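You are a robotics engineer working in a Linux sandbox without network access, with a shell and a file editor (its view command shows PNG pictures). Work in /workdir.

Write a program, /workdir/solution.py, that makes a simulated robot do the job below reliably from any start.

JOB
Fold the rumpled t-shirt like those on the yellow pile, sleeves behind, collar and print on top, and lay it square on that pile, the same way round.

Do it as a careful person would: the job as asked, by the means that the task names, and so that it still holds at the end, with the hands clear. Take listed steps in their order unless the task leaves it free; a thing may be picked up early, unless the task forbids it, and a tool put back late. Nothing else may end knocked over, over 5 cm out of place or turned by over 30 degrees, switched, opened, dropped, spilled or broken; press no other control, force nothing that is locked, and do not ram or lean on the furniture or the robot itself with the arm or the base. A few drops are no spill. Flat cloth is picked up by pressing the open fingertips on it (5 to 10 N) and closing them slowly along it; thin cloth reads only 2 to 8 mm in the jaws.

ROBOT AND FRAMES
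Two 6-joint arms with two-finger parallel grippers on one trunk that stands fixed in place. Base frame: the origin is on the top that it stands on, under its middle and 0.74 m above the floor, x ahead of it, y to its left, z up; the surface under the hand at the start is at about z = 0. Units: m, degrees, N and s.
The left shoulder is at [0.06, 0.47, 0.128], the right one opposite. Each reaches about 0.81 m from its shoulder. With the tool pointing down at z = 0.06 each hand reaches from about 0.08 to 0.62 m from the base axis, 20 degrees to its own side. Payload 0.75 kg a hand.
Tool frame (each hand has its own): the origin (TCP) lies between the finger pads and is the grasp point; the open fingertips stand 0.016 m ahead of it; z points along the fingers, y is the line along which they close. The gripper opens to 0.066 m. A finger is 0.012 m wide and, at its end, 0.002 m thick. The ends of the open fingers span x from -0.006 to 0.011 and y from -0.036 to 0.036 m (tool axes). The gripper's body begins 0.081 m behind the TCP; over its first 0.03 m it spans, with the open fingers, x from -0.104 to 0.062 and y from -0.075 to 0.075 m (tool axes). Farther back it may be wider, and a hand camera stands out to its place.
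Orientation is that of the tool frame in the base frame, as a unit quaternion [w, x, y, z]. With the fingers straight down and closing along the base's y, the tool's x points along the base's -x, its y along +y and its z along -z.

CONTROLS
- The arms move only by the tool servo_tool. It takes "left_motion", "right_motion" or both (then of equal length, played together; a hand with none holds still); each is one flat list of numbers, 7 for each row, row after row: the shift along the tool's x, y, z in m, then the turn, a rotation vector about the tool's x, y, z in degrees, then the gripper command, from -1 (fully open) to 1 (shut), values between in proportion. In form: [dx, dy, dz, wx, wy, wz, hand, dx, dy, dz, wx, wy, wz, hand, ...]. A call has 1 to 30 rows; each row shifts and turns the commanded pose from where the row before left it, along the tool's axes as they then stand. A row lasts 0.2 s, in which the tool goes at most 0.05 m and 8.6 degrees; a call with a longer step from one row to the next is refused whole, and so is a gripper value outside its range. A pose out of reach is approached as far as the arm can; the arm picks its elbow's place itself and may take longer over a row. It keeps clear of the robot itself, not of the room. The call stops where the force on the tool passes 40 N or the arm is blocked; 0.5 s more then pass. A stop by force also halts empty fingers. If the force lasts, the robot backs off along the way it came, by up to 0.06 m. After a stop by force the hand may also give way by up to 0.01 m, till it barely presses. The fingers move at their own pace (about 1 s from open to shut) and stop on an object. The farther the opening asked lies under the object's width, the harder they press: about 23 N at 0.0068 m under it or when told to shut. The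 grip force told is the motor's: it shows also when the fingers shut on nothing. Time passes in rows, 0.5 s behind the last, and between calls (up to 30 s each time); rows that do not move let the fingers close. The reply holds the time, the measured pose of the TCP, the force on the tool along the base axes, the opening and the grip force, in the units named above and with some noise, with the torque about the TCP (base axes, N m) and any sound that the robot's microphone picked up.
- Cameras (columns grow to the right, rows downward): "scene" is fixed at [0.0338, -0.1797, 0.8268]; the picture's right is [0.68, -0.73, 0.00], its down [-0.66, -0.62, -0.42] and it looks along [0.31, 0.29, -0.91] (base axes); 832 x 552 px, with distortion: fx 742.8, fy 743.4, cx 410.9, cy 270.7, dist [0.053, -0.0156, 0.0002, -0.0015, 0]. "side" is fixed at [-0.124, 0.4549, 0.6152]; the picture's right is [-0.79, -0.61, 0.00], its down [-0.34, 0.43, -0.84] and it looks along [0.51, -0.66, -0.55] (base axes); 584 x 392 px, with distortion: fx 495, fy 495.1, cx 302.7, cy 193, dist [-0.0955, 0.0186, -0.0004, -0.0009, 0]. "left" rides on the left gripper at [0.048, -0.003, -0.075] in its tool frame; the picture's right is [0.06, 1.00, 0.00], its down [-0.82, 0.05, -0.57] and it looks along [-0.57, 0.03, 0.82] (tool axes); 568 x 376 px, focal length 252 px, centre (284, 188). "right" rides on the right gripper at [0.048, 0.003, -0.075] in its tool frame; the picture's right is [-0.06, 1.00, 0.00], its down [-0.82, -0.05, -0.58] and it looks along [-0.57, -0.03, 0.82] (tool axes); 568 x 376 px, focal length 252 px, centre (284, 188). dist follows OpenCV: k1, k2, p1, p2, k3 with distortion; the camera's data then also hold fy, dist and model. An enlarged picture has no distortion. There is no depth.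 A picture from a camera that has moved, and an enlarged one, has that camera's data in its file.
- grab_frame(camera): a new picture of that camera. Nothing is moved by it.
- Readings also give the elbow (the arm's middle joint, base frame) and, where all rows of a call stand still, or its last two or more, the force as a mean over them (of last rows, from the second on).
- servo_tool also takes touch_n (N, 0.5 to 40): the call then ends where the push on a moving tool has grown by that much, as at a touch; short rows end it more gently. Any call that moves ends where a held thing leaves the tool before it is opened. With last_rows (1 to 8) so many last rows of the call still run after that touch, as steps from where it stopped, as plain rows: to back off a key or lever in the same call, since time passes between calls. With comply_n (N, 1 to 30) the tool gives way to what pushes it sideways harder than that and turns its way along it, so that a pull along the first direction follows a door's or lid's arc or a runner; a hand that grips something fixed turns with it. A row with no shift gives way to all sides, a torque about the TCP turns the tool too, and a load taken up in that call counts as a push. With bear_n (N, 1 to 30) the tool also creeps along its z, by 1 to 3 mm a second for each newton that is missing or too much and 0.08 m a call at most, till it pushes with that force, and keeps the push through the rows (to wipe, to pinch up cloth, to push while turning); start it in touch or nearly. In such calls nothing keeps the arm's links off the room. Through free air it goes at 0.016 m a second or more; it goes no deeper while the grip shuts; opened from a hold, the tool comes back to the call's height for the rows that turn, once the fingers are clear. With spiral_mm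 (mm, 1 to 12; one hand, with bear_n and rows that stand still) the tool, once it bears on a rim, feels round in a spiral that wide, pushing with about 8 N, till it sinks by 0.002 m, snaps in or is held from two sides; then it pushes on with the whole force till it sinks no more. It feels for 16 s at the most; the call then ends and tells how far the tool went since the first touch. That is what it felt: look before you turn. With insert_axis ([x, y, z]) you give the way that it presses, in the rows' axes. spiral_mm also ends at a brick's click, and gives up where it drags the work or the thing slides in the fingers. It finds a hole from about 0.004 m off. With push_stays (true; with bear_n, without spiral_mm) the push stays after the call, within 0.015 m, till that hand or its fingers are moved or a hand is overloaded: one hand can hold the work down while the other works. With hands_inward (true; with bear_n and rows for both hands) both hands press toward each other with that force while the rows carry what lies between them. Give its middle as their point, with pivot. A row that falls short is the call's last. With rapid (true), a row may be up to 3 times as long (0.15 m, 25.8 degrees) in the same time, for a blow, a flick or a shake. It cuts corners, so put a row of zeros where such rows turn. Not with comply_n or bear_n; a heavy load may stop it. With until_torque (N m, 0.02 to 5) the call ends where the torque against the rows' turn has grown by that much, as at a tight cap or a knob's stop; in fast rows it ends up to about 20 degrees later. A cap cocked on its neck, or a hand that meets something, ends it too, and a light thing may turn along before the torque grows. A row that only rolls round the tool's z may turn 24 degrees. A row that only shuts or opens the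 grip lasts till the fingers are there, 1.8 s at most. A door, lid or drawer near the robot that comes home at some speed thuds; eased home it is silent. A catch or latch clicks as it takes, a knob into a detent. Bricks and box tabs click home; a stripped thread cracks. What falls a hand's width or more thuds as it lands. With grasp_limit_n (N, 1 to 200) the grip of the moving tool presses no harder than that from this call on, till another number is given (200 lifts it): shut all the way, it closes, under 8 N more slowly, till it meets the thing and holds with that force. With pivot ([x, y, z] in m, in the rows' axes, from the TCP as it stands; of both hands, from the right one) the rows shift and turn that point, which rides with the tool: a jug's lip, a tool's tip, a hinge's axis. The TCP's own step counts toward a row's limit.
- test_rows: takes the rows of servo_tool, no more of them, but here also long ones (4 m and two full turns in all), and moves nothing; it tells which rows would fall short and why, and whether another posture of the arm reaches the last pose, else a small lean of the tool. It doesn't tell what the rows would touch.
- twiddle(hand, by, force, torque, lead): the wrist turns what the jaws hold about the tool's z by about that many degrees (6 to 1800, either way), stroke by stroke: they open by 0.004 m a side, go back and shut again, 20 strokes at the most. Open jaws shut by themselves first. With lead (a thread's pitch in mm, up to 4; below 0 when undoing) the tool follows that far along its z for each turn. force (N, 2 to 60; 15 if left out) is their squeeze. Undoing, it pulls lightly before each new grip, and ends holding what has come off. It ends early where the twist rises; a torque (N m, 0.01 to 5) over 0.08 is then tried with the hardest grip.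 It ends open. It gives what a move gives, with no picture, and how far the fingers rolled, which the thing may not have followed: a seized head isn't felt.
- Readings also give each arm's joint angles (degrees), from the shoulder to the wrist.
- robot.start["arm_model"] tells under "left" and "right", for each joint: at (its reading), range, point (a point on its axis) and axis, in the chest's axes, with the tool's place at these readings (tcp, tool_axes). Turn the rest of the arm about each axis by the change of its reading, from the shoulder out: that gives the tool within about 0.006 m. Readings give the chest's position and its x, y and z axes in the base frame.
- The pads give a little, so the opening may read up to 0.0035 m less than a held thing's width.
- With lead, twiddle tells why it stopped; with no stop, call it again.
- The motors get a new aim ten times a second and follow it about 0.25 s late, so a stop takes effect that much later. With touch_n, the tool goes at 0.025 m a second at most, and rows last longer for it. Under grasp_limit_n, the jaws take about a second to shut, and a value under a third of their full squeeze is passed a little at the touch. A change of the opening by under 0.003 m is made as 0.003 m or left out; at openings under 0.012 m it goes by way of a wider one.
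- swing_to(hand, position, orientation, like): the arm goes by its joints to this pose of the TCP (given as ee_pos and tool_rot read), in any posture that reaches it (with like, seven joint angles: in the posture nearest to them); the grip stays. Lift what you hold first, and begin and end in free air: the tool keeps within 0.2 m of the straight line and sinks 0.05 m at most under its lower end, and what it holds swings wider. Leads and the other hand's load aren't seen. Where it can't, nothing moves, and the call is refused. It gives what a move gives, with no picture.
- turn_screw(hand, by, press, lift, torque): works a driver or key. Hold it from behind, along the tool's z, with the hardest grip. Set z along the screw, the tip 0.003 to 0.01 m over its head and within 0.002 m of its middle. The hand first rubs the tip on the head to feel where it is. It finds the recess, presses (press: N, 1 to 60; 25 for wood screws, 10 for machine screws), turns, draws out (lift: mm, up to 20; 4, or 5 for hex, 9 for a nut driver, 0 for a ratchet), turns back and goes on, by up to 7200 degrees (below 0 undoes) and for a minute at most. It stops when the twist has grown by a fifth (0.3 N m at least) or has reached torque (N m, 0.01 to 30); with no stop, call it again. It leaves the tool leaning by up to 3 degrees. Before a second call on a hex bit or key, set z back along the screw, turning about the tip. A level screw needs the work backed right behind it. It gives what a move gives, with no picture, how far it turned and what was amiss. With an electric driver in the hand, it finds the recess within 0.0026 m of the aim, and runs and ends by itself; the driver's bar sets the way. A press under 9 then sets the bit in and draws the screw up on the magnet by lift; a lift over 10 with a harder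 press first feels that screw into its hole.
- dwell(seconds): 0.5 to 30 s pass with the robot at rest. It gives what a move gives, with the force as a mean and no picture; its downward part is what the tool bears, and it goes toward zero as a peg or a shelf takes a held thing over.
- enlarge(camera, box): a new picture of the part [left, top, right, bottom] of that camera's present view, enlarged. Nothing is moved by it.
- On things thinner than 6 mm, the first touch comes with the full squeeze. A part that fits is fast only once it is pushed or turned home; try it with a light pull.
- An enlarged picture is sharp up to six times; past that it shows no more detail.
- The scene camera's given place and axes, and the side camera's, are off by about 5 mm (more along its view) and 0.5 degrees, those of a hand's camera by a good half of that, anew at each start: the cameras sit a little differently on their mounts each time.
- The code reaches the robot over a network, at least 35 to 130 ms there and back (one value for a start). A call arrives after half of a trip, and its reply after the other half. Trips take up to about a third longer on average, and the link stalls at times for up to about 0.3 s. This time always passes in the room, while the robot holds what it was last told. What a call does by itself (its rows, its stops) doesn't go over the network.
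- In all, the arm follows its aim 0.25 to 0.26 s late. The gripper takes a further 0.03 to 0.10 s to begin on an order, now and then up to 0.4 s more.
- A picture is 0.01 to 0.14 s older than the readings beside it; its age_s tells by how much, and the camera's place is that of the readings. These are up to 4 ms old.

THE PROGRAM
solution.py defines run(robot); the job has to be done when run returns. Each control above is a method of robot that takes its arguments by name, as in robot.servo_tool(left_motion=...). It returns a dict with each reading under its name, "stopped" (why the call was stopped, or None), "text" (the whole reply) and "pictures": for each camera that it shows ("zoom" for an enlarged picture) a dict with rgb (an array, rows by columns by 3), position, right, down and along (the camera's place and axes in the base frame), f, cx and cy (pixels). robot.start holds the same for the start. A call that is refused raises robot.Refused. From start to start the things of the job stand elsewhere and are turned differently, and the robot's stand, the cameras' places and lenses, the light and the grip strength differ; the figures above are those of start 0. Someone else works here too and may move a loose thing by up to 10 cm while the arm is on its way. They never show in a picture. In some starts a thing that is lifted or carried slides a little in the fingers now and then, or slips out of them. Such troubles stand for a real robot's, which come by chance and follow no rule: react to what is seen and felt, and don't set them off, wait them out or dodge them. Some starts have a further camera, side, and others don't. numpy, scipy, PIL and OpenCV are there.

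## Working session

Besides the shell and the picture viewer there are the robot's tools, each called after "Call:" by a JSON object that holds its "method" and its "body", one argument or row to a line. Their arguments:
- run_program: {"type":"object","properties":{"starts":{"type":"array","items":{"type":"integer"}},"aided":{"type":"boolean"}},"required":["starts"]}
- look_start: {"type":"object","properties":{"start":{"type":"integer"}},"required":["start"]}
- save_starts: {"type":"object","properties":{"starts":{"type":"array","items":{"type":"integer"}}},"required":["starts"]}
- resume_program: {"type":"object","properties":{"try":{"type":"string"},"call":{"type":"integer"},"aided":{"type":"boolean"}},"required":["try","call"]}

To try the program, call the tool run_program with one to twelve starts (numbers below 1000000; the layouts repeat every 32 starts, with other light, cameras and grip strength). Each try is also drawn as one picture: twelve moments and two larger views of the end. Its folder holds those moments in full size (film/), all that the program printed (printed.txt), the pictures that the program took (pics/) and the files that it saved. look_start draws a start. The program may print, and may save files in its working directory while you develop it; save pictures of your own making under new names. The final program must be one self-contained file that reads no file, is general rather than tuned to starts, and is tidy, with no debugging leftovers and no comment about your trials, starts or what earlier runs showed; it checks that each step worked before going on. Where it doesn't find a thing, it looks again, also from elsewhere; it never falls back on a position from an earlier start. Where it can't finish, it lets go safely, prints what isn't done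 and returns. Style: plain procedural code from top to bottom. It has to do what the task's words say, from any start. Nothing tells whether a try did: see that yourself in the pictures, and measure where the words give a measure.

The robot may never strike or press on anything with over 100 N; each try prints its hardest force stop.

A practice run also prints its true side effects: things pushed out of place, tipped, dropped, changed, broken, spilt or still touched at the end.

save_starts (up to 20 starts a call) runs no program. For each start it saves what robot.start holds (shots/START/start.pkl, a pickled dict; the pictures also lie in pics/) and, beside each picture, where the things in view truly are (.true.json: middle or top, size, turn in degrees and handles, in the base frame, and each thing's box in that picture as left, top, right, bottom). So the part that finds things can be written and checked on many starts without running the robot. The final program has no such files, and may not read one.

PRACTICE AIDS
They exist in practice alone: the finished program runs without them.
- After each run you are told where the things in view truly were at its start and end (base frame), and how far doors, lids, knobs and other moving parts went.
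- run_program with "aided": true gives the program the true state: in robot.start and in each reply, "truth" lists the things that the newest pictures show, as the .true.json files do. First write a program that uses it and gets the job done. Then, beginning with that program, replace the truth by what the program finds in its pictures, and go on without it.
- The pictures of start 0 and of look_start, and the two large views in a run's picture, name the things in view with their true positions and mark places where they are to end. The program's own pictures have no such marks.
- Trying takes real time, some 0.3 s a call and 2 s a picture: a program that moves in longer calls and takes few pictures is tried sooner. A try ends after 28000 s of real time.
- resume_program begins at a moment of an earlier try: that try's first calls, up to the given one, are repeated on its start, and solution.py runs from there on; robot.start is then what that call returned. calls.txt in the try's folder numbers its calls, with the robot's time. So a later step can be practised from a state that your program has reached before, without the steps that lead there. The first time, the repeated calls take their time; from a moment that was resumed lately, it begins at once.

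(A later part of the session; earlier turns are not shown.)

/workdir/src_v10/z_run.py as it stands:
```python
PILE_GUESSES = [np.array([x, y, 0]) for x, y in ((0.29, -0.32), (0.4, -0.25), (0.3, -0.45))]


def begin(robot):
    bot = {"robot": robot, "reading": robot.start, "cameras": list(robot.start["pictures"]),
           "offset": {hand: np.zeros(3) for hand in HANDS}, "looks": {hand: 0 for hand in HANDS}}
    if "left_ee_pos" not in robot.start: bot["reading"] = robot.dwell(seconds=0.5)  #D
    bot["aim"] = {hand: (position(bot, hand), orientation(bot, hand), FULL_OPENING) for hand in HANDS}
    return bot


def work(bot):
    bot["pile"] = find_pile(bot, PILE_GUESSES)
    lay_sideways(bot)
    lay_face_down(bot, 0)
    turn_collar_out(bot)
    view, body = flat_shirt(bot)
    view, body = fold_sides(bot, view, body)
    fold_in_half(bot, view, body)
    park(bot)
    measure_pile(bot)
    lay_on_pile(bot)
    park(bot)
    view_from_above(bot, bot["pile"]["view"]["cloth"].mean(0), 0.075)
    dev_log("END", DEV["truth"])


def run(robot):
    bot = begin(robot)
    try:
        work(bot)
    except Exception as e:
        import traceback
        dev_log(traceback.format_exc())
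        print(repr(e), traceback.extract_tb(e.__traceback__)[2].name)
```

View /workdir/v/a.png

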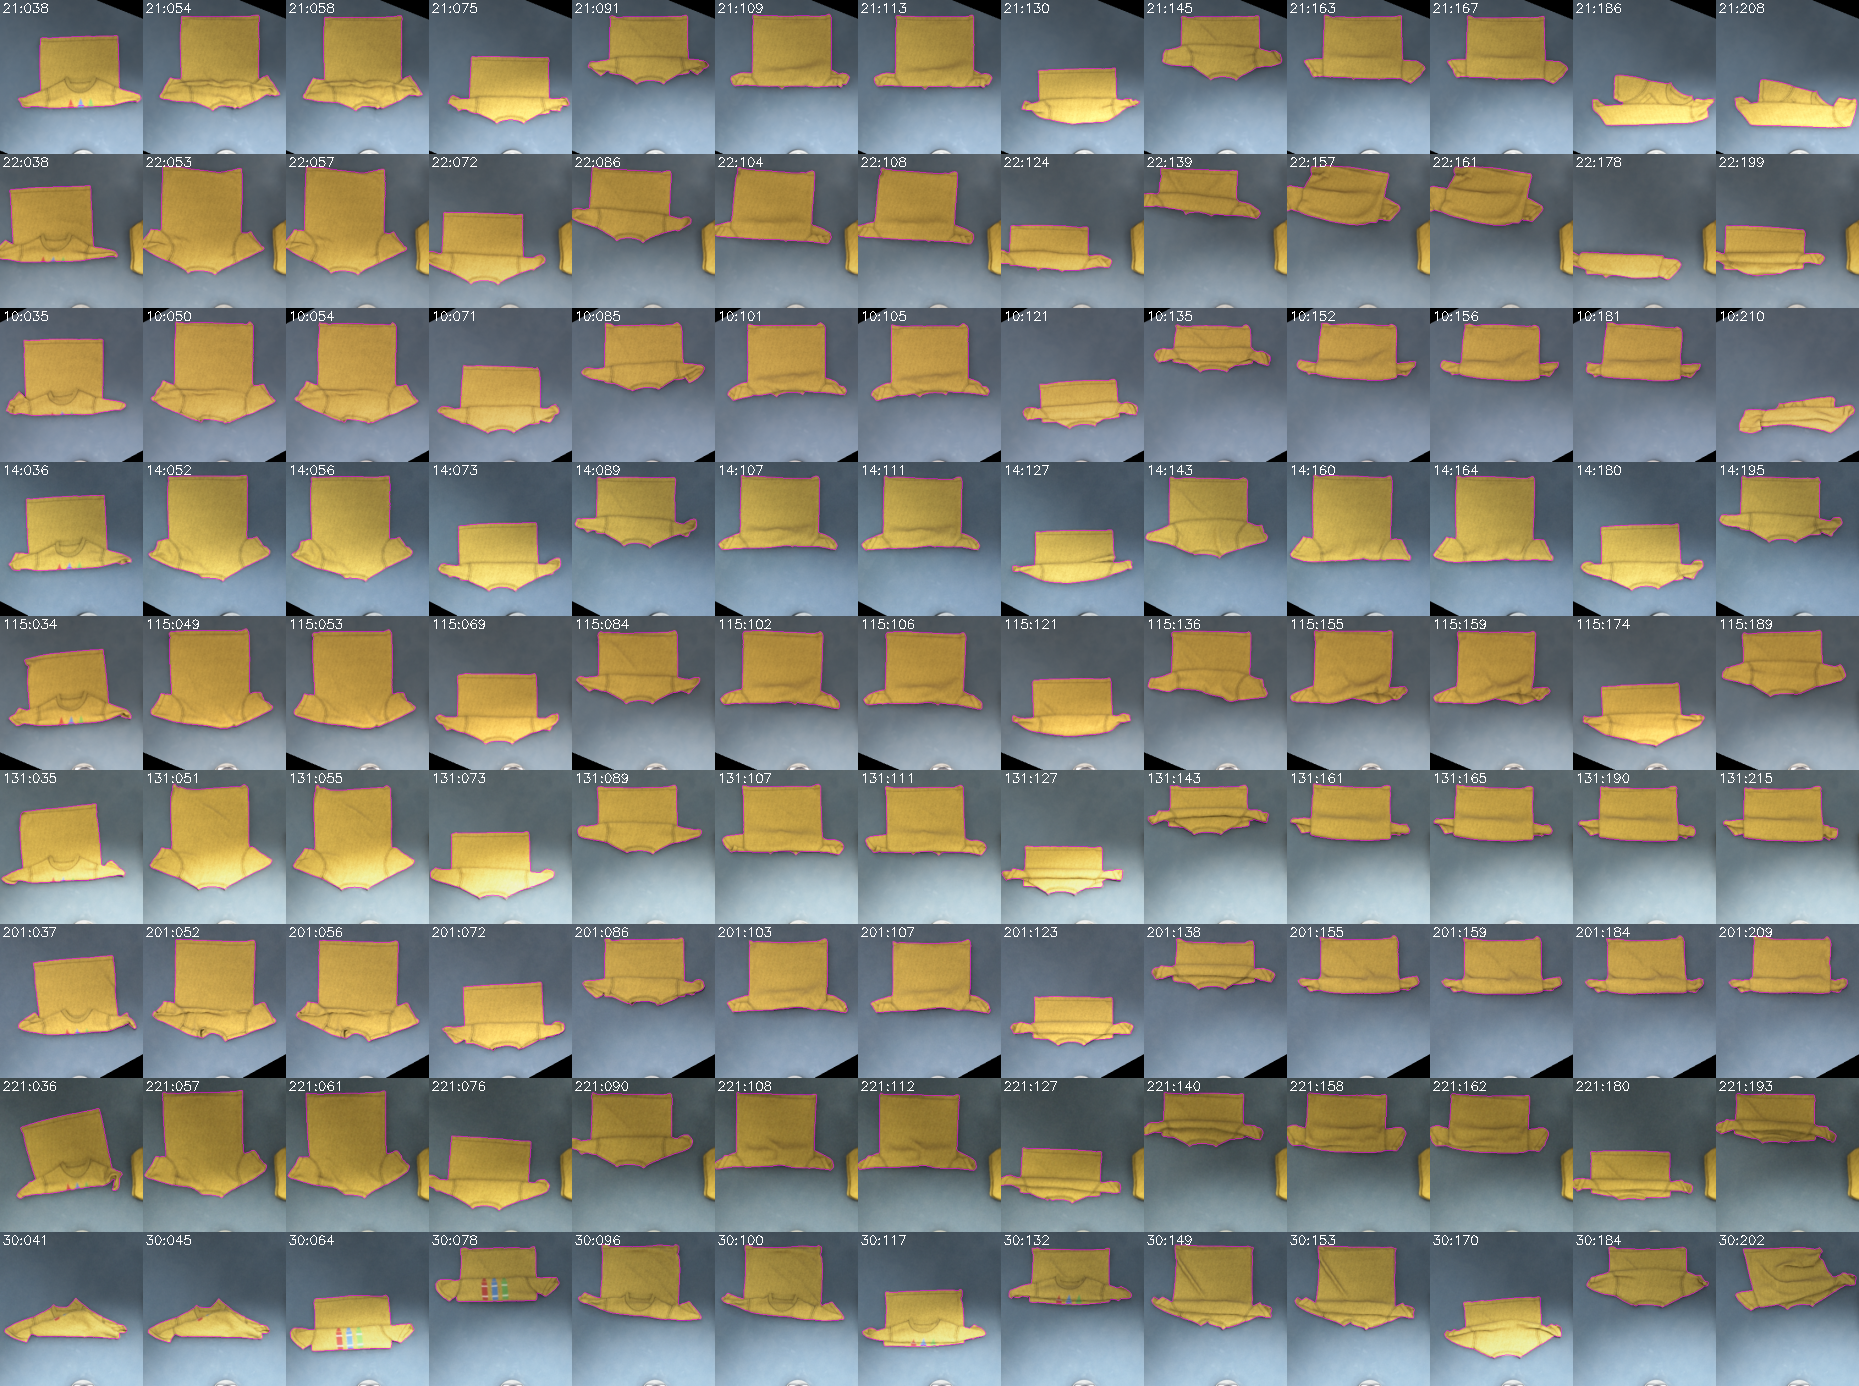

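```bash
cd /workdir && cat mk.sh && diff src_v11/c_spread.py src/c_spread.py; for f in a_base b_pile d_fold e_lay z_run; do echo "== $f"; diff src_v11/$f.py src/$f.py; done
```

```text
#!/bin/bash
# mk.sh [extra files]: development build; mk.sh final: clean build
cd /workdir/src
if [ "$1" = final ]; then cat [a-z]_*.py | grep -v '#D$' > ../solution.py
else cat [a-z]_*.py dev_hooks.py "$@" > ../solution.py; fi
cd ..; python3 -m py_compile solution.py; date
50c50
<         if pinch(bot, view, grips, 0.05, clearance=0.06):
---
>         if pinch(bot, view, grips, 0.05, clearance=0.06, retries=((-5, 0), (4, 0))):
83a84
>     Unless the shirt lay face up, its collar end hangs ahead of the body; going back at the end unrolls it.
85a87,89
>     path = [(-0.045, 0.345), (-0.035, 0.30), (0.025, 0.25)]
>     path += ([(0.115, 0.17), (0.23, 0.07), (0.305, 0.03)] if direction == 0 else
>              [(0.115, 0.2), (0.26, 0.16), (0.395, 0.13), (0.395, 0.08), (0.36, 0.045), (0.315, 0.03)])
109,111c113,114
<     laying = [stretched(on_shirt(place, up, 0)[:2], place["heading"] + 90, span, z, [place["heading"]] * 2)
<               for up, z in ((-0.045, 0.345), (-0.035, 0.30), (0.025, 0.25), (0.115, 0.17), (0.23, 0.07), (0.305, 0.03))]
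<     carry(bot, *laying)
---
>     carry(bot, *[stretched(on_shirt(place, up, 0)[:2], place["heading"] + 90, span, z, [place["heading"]] * 2)
>                  for up, z in path])
153,154c156,160
< def turn_collar_out(bot):
<     """The collar end falls back over the body as the shirt is laid; raises the hem like a page till it drops open."""
---
> def draw_by_hem(bot, turn):
>     """Draws the shirt taut by its hem, to its place.
> 
>     With turn the hem is first raised like a page, till a collar end that has fallen back over the body drops open.
>     """
172c178,179
<             spot = on_shirt(frame, pivot - radius * np.cos(np.radians(degrees)), shirt_coordinates(body, point)[1])
---
>             across = shirt_coordinates(body, point)[1] + 0.004 * SIDE[hand]  # a slack hem curls under
>             spot = on_shirt(frame, pivot - radius * np.cos(np.radians(degrees)), across)
180,183c187,193
<     carry(bot, *[raised(body, crease, crease - 0.012, degrees) for degrees in np.linspace(15, 113, 6)])
<     carry(bot, *[raised(body, crease, crease - 0.012, degrees) for degrees in (90, 70)],
<           *[raised(place, crease + lag, crease, degrees) for lag, degrees in ((0.035, 50), (0.015, 25), (0.005, 0))],
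<           stride=0.03)
---
>     if turn:
>         carry(bot, *[raised(body, crease, crease - 0.012, degrees) for degrees in np.linspace(15, 113, 6)])
>         way = [raised(body, crease, crease - 0.012, degrees) for degrees in (90, 70)]
>         way += [raised(place, crease + lag, crease, degrees) for lag, degrees in ((0.035, 50), (0.015, 25))]
>     else:
>         way = [raised(body, crease, crease, 10), raised(place, crease + 0.015, crease, 12)]
>     carry(bot, *way, raised(place, crease + 0.005, crease, 0), stride=0.03)
196c206,207
<     dev_log("flat", body, shoulders, side.min(), side.max(), area(view["mask"]))  #D
---
>     dev_log("flat", body, shoulders, side.min(), side.max(), area(view["mask"]), "curl", -up.min())  #D
>     if dev_fail(bot): raise Setback("forced")  #D
198c209
<             or sleeves < (1 - 2 * slack) * CUFF_SPAN / 2):
---
>             or sleeves < (1 - 2 * slack) * CUFF_SPAN / 2 or -up.min() > 0.22 * slack):
206a218
>         slack = 0.055 + 0.012 * attempt
211,212d222
<             elif area(view["mask"]) > 0.65 * FLAT_AREA and np.ptp(view["cloth"][:, 1]) > 0.8 * CUFF_SPAN:
<                 lay_face_down(bot, 90)
214,216c224,230
<                 lay_face_down(bot, twist=(0, 0, 25, -25, 0, 0)[attempt])
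<             turn_collar_out(bot)
<             return flat_shirt(bot, 0.055 + 0.014 * attempt)
---
>                 lies_open = area(view["mask"]) > 0.65 * FLAT_AREA and np.ptp(view["cloth"][:, 1]) > 0.8 * CUFF_SPAN
>                 lay_face_down(bot, *((90, 0) if lies_open else (None, (0, 0, 25, -25, 0, 0)[attempt])))
>                 draw_by_hem(bot, turn=False)
>                 with suppress(Setback):
>                     return flat_shirt(bot, slack)
>             draw_by_hem(bot, turn=True)
>             return flat_shirt(bot, slack)
== a_base
29a30
> GRIPPER_RADIUS, GRIPPER_BEHIND = 0.128, 0.081  # of its body, from the TCP
510,511c511,516
<     above = {hand: at_height(point + bot["offset"][hand], TOUCH_Z) - clearance * rotation.apply(UP)
<              for hand, (point, rotation) in grips.items()}
---
>     above = {}
>     for hand, (point, rotation) in grips.items():
>         axis = rotation.apply(UP)
>         sweep = GRIPPER_RADIUS * np.hypot(*axis[:2]) + GRIPPER_BEHIND * axis[2]  # of its body below the TCP as it rolls
>         above[hand] = at_height(point + bot["offset"][hand], TOUCH_Z) - clearance * axis
>         above[hand][2] = max(above[hand][2], sweep + 0.045)
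567,568c572,573
< def pinch(bot, view, grips, opening, clearance=0.045, thickness=0.0013):
<     """Pinches the cloth at the grips and tells whether all hands have it; if not, they are free again.
---
> def close_on(bot, view, grips, points, opening, thickness, retries):
>     """Closes the hands on the cloth at the points and tells whether all of them have it.
570c575
<     A hand that gets too little tries again farther in, rocked so that first one fingertip and then the other leads.
---
>     A hand that gets too little tries again, rocked by so many degrees onto its inner fingertip and so much farther in.
572,579c577
<     offsets = hover(bot, view, grips, clearance)
<     if offsets is None:
<         return False
<     for hand, offset in offsets.items():
<         bot["looks"][hand] += 1
<         bot["offset"][hand] += (offset - bot["offset"][hand]) / min(bot["looks"][hand], 2)
<     points = {hand: grips[hand][0] + offsets[hand] for hand in grips}
<     for rock in (5, -4, None):
---
>     for retry in (*retries, None):
585,587c583,585
<         if not points or rock is None:
<             break
<         again = {}
---
>         if not points or retry is None:
>             return not points
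>         again, (rock, deeper) = {}, retry
590,592c588,590
<             around = view["cloth"][np.linalg.norm(view["cloth"] - point, axis=1) < 0.04]
<             inward = unit(bearing(around.mean(0) - point))
<             points[hand] = points[hand] + 0.004 * inward
---
>             nearest = np.argsort(np.linalg.norm(view["cloth"] - point, axis=1))[:600]
>             inward = unit(bearing(view["cloth"][nearest].mean(0) - point))
>             points[hand] = points[hand] + deeper * inward
596,598c594,611
<     if points:
<         release(bot, grips, opening)
<     return not points
---
> 
> 
> def pinch(bot, view, grips, opening, clearance=0.045, thickness=0.0013, retries=((5, 0.004), (-4, 0.004))):
>     """Pinches the cloth at the grips and tells whether all hands have it; if not, they are free again."""
>     try:
>         offsets = hover(bot, view, grips, clearance)
>         if offsets is None:
>             return False
>         for hand, offset in offsets.items():
>             bot["looks"][hand] += 1
>             bot["offset"][hand] += (offset - bot["offset"][hand]) / min(bot["looks"][hand], 2)
>         points = {hand: grips[hand][0] + offsets[hand] for hand in grips}
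>         if close_on(bot, view, grips, points, opening, thickness, retries):
>             return True
>     except Setback as setback:
>         print(f"Reaching for the cloth again: {setback}.")
>     release(bot, grips, opening)
>     return False
== b_pile
== d_fold
31c31
<         corner = on_shirt(body, level, sign * (farthest(sign * side[np.abs(up - level) < 0.004]) - 0.004))
---
>         corner = on_shirt(body, level, sign * (farthest(sign * side[np.abs(up - level) < 0.004]) - 0.007))
45c45
<         z, slack, fold = (0.045, 0.008, 0.093) if taker == hand else (0.11, 0.02, 0.105)
---
>         z, slack, fold = (0.045, 0.008, 0.086) if taker == hand else (0.11, 0.02, 0.105)
== e_lay
111c111
<             load["twist"] = 0.75 * left / (load["length"] - 0.04)
---
>             load["twist"] = 0.95 * (left - 0.004) / (load["length"] - 0.04)
== z_run
```

```bash
cd /workdir && cat src/c_spread.py src/z_run.py
```

```text
# ---------------------------------------------------------------- spreading the shirt

def cuff_grip(hand, outline, index, inward):
    """Where to take the cuff at a corner of the outline: by its edge if that lies flat, else by its tip."""
    corner = outline[index]
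    for way in (1, -1):
        run = outline[(index + way * np.arange(60)) % len(outline)]
        run = run[:np.argmax(np.linalg.norm(run - corner, axis=1) > 0.062) + 1]
        along = bearing(run[-1] - run[len(run) // 5])
        across = (run - run[-1]) @ unit(along + 90)
        if len(run) > 20 and np.abs(across[len(run) // 5:]).max() < 0.003 and abs(wrap(along - inward)) > 45:
            normal = along + 90 * np.sign(wrap(inward - along))
            point = run[len(run) // 3] - 0.008 * unit(normal)
            return point, level_tool(hand, point, normal + 90 * SIDE[hand])
    point = corner + 0.012 * unit(inward)
    return point, level_tool(hand, point, inward + 90 * SIDE[hand])


def cuff_ends(view, toward):
    """The outline and the ends of its longest extent, which are likely to be the cuffs; the first lies toward a bearing.

    A shirt that lies open is longer along its diagonals, so there only extents across the table count.
    """
    outline = outline_of(view)
    spans = outline[:, None] - outline[None]
    length = np.linalg.norm(spans, axis=-1)
    lies_open = area(view["mask"]) > 0.75 * FLAT_AREA
    allowed = spans @ unit(90) > 0.95 * length if lies_open else spans @ unit(toward) > 0
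    first, second = np.unravel_index(np.argmax(length * allowed), length.shape)
    return outline, first, second, bearing(outline[first] - outline[second])


def stretched(middle, direction, span, z, yaws=(0, 0)):
    """A station with the left hand toward a bearing from the middle and the right one opposite."""
    return {hand: goal(np.array([*middle, z]) + SIDE[hand] * span / 2 * unit(direction), tool(yaw))
            for hand, yaw in zip(HANDS, yaws)}


def lifted(bot, z):
    return {hand: goal(at_height(bot["aim"][hand][0], z)) for hand in HANDS}


def lay_sideways(bot):
    """Opens the heap by its cuffs and lays it down a quarter turn on, so that the hands can swap cuffs."""
    for _ in range(5):
        view = look(bot, 0.012)
        outline, left, right, across = cuff_ends(view, 105)
        grips = {"left": cuff_grip("left", outline, left, across + 180),
                 "right": cuff_grip("right", outline, right, across)}
        if pinch(bot, view, grips, 0.05, clearance=0.06, retries=((-5, 0), (4, 0))):
            break
    else:
        raise Setback("the cuffs could not be pinched")
    turning = [stretched((0.33, 0.05), 110, 0.3, 0.26, (15, 25)),
               stretched((0.34, 0.04), 120, CUFF_SPAN, 0.31, (20, 30)),
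               stretched((0.345, 0.09), 150, 0.41, 0.33, (35, 45)),
               stretched((0.345, 0.12), 165, 0.40, 0.30, (45, 50))]
    # Going back over the table at the end unrolls the collar end, which hangs ahead of the body.
    laying = [stretched((0.35, y), 180, 0.40, z, (45, 45)) for y, z in
              ((0.02, 0.20), (-0.10, 0.13), (-0.10, 0.08), (-0.06, 0.045), (0.0, 0.03), (0.02, 0.03))]
    carry(bot, lifted(bot, 0.1), *turning, *laying)
    release(bot, HANDS)


def shake(bot):
    """Shakes out the shirt that hangs between the hands."""
    rows = [{hand: (point + [shift, 0, 0], rotation, 0) for hand, (point, rotation, _) in bot["aim"].items()}
            for shift in (-0.09, -0.09, 0, 0) * 4]
    if send(bot, rows, rapid=True)["stopped"]:
        bot["aim"] = {hand: (position(bot, hand), orientation(bot, hand), 0) for hand in HANDS}


def work_place(pile):
    """Where the shirt is to be spread: its sleeve clear of the pile, its hem in reach of both hands."""
    y = max(0.02, pile["middle"][1] + 0.375)
    heading = -np.interp(y, (0.06, 0.12), (0, 4))  # else the right forearm is in the left hand's way
    return {"hem": np.array([0.23, y, 0.0]) + 0.305 * unit(heading), "heading": heading}


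def lay_face_down(bot, direction=None, twist=0):
    """Takes the cuffs, the left hand the one toward a bearing, and draws the shirt out toward the robot.

    Without a bearing the shirt is tangled: the cuffs are looked for, askew by twist, and it is shaken too.
    Unless the shirt lay face up, its collar end hangs ahead of the body; going back at the end unrolls it.
    """
    tangled = direction is None
    path = [(-0.045, 0.345), (-0.035, 0.30), (0.025, 0.25)]
    path += ([(0.115, 0.17), (0.23, 0.07), (0.305, 0.03)] if direction == 0 else
             [(0.115, 0.2), (0.26, 0.16), (0.395, 0.13), (0.395, 0.08), (0.36, 0.045), (0.315, 0.03)])
    for attempt in range(5):
        view = look(bot, 0.01)
        if tangled:
            direction = cuff_ends(view, 60)[3]
        grips = {}
        for hand in HANDS:
            outward = direction + 90 - (90 - twist) * SIDE[hand]
            point = tip(view["cloth"], outward, 0.01) - (0.008 + 0.003 * attempt) * unit(outward)
            grips[hand] = (point, level_tool(hand, point, direction / 2 - 45))
        if pinch(bot, view, grips, 0.04):
            break
    else:
        raise Setback("the cuffs could not be pinched")
    turning = [stretched((0.35, 0.03), 25, 0.40, 0.26, (-35, -35)),
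               stretched((0.40, 0.04), 62, 0.41, 0.345, (-15, -15))]
    carry(bot, lifted(bot, 0.1), *(turning if direction < 45 else []))
    if tangled:
        carry(bot, stretched((0.42, 0.04), 90, 0.40, 0.345))
        shake(bot)
    carry(bot, stretched((0.48, 0.04), 80, CUFF_SPAN, 0.345))
    span = np.linalg.norm(position(bot, "left") - position(bot, "right"))
    span = CUFF_SPAN if span > CUFF_SPAN - 0.012 else span  # taut cloth holds the hands back
    place = work_place(bot["pile"])
    carry(bot, *[stretched(on_shirt(place, up, 0)[:2], place["heading"] + 90, span, z, [place["heading"]] * 2)
                 for up, z in path])
    release(bot, HANDS)


def body_frame(view):
    """The middle of the hem and the bearing from the collar to it, of a shirt whose body lies open."""
    cloth, heading = view["cloth"], 0.0
    hem = tip(cloth, heading, 0.1)
    for _ in range(4):
        out, side = (cloth - hem) @ unit(heading), (cloth - hem) @ unit(heading + 90)
        slope, end = edge_line(side, out, np.arange(-0.07, 0.071, 0.01))
        stations = end - np.arange(0.02, 0.125, 0.01)
        left, right = edge_line(out, side, stations), edge_line(out, -side, stations)
        left_edge, right_edge = np.polyval(left, end - 0.04), -np.polyval(right, end - 0.04)
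        hem = hem + end * unit(heading) + (left_edge + right_edge) / 2 * unit(heading + 90)
        heading += np.degrees(np.arctan((left[0] - right[0]) / 4 - slope / 2))
    dev_log("body", hem, heading, left_edge - right_edge, area(view["mask"]))  #D
    if abs(heading) > 25 or abs(left_edge - right_edge - BODY_WIDTH) > 0.055:
        raise Setback("the shirt has not come open")
    return {"hem": hem, "heading": heading}


def on_shirt(body, up, side):
    """The point so far from the hem toward the collar and so far to the left of the middle line."""
    return body["hem"] - up * unit(body["heading"]) + side * unit(body["heading"] + 90)


def shirt_coordinates(body, points):
    offsets = points - body["hem"]
    return -offsets @ unit(body["heading"]), offsets @ unit(body["heading"] + 90)


def hem_points(view, body, inset, bite):
    """For each hand the point so far inside its end of the hem."""
    up, side = shirt_coordinates(body, view["cloth"])
    points = {}
    for hand in HANDS:
        across = SIDE[hand] * (farthest(SIDE[hand] * side[up < 0.03]) - inset)
        points[hand] = on_shirt(body, bite - farthest(-up[np.abs(side - across) < 0.007]), across)
    return points


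def draw_by_hem(bot, turn):
    """Draws the shirt taut by its hem, to its place.

    With turn the hem is first raised like a page, till a collar end that has fallen back over the body drops open.
    """
    for attempt in range(4):
        view = look(bot)
        body = body_frame(view)
        grips = {hand: (point, level_tool(hand, point, body["heading"] + 85 * SIDE[hand], 18))
                 for hand, point in hem_points(view, body, 0.016, 0.004 + 0.003 * attempt).items()}
        if pinch(bot, view, grips, 0.032):
            break
    else:
        raise Setback("the hem could not be pinched")
    up, side = shirt_coordinates(body, view["cloth"])
    crease = min(farthest(up[np.abs(side) < 0.1]), 0.32)
    dev_log("crease", crease)  #D

    def raised(frame, pivot, radius, degrees):
        """The hem so far round a line across the shirt; near the robot the fingers lean toward it."""
        station = {}
        for hand, (point, _) in grips.items():
            across = shirt_coordinates(body, point)[1] + 0.004 * SIDE[hand]  # a slack hem curls under
            spot = on_shirt(frame, pivot - radius * np.cos(np.radians(degrees)), across)
            spot = at_height(spot + bot["offset"][hand], max(0.028, 0.01 + radius * np.sin(np.radians(degrees))))
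            yaw = frame["heading"] + 85 * SIDE[hand]
            low, high = (spot, tool(yaw, 18, yaw + 180), 0), (spot, tool(60 * SIDE[hand], 30, 180), 0)
            station[hand] = goal(*between(low, high, np.clip((degrees - 30) / 80, 0, 1))[:2])
        return station

    place = work_place(bot["pile"])
    if turn:
        carry(bot, *[raised(body, crease, crease - 0.012, degrees) for degrees in np.linspace(15, 113, 6)])
        way = [raised(body, crease, crease - 0.012, degrees) for degrees in (90, 70)]
        way += [raised(place, crease + lag, crease, degrees) for lag, degrees in ((0.035, 50), (0.015, 25))]
    else:
        way = [raised(body, crease, crease, 10), raised(place, crease + 0.015, crease, 12)]
    carry(bot, *way, raised(place, crease + 0.005, crease, 0), stride=0.03)
    release(bot, HANDS, 0.022)


def flat_shirt(bot, slack):
    """Checks that the shirt lies flat and face down; returns the map and the body's frame."""
    view = look(bot)
    if shows_print(view):
        raise Setback("the shirt lies face up")
    body = body_frame(view)
    up, side = shirt_coordinates(body, view["cloth"])
    shoulders = [farthest(up[np.abs(side - sign * 0.06) < 0.03]) for sign in (1, -1)]
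    sleeves = min(farthest(side), farthest(-side))
    dev_log("flat", body, shoulders, side.min(), side.max(), area(view["mask"]), "curl", -up.min())  #D
    if dev_fail(bot): raise Setback("forced")  #D
    if (min(shoulders) < (1 - slack) * LENGTH or area(view["mask"]) < (1 - 1.3 * slack) * FLAT_AREA
            or sleeves < (1 - 2 * slack) * CUFF_SPAN / 2 or -up.min() > 0.22 * slack):
        raise Setback("the shirt does not lie flat")
    return view, body


def spread(bot):
    """Lays the shirt out flat and face down, the collar toward the robot; starts over where that fails."""
    face_up = True
    for attempt in range(6):
        slack = 0.055 + 0.012 * attempt
        try:
            if face_up:
                lay_sideways(bot)
                lay_face_down(bot, 0)
            else:
                lies_open = area(view["mask"]) > 0.65 * FLAT_AREA and np.ptp(view["cloth"][:, 1]) > 0.8 * CUFF_SPAN
                lay_face_down(bot, *((90, 0) if lies_open else (None, (0, 0, 25, -25, 0, 0)[attempt])))
                draw_by_hem(bot, turn=False)
                with suppress(Setback):
                    return flat_shirt(bot, slack)
            draw_by_hem(bot, turn=True)
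            return flat_shirt(bot, slack)
        except Setback as setback:
            print(f"Spreading the shirt again: {setback}.")
            put_down(bot, {hand: np.array([0.3, 0.05 + 0.2 * SIDE[hand], 0.0]) for hand in HANDS}
                     if max(position(bot, hand)[2] for hand in HANDS) > 0.12 else None)
            view = look(bot)
            face_up = shows_print(view)
    raise Setback("it could not be spread out flat")


# ---------------------------------------------------------------- the job

def run(robot):
    bot = {"robot": robot, "reading": robot.start, "cameras": list(robot.start["pictures"]),
           "offset": {hand: np.zeros(3) for hand in HANDS}, "looks": {hand: 0 for hand in HANDS}}
    if "left_ee_pos" not in robot.start: bot["reading"] = robot.dwell(seconds=0.5)  #D
    bot["aim"] = {hand: (position(bot, hand), orientation(bot, hand), FULL_OPENING) for hand in HANDS}
    if "work" in globals(): return dev_work(bot)  #D
    undone = "The shirt is not folded"
    try:
        bot["pile"] = find_pile(bot, PILE_LOOKOUTS)
        view, body = spread(bot)
        view, body = fold_sides(bot, view, body)
        fold_in_half(bot, view, body)
        undone = "The shirt is not on the pile"
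        measure_pile(bot)
        dev_before(bot)  #D
        lay_on_pile(bot)
        undone = "The shirt does not lie square on the pile"
        check_pile(bot)
        print("The folded shirt lies on the yellow pile.")
        dev_end(bot)  #D
    except (Setback, robot.Refused) as setback:
        print(f"{undone}: {setback}.")
        bot["reading"] = robot.dwell(seconds=0.5)
        bot["aim"] = {hand: (position(bot, hand), orientation(bot, hand), bot["aim"][hand][2]) for hand in HANDS}
        put_down(bot)
    with suppress(Setback):
        move(bot, lifted(bot, 0.26))
        park(bot)
```

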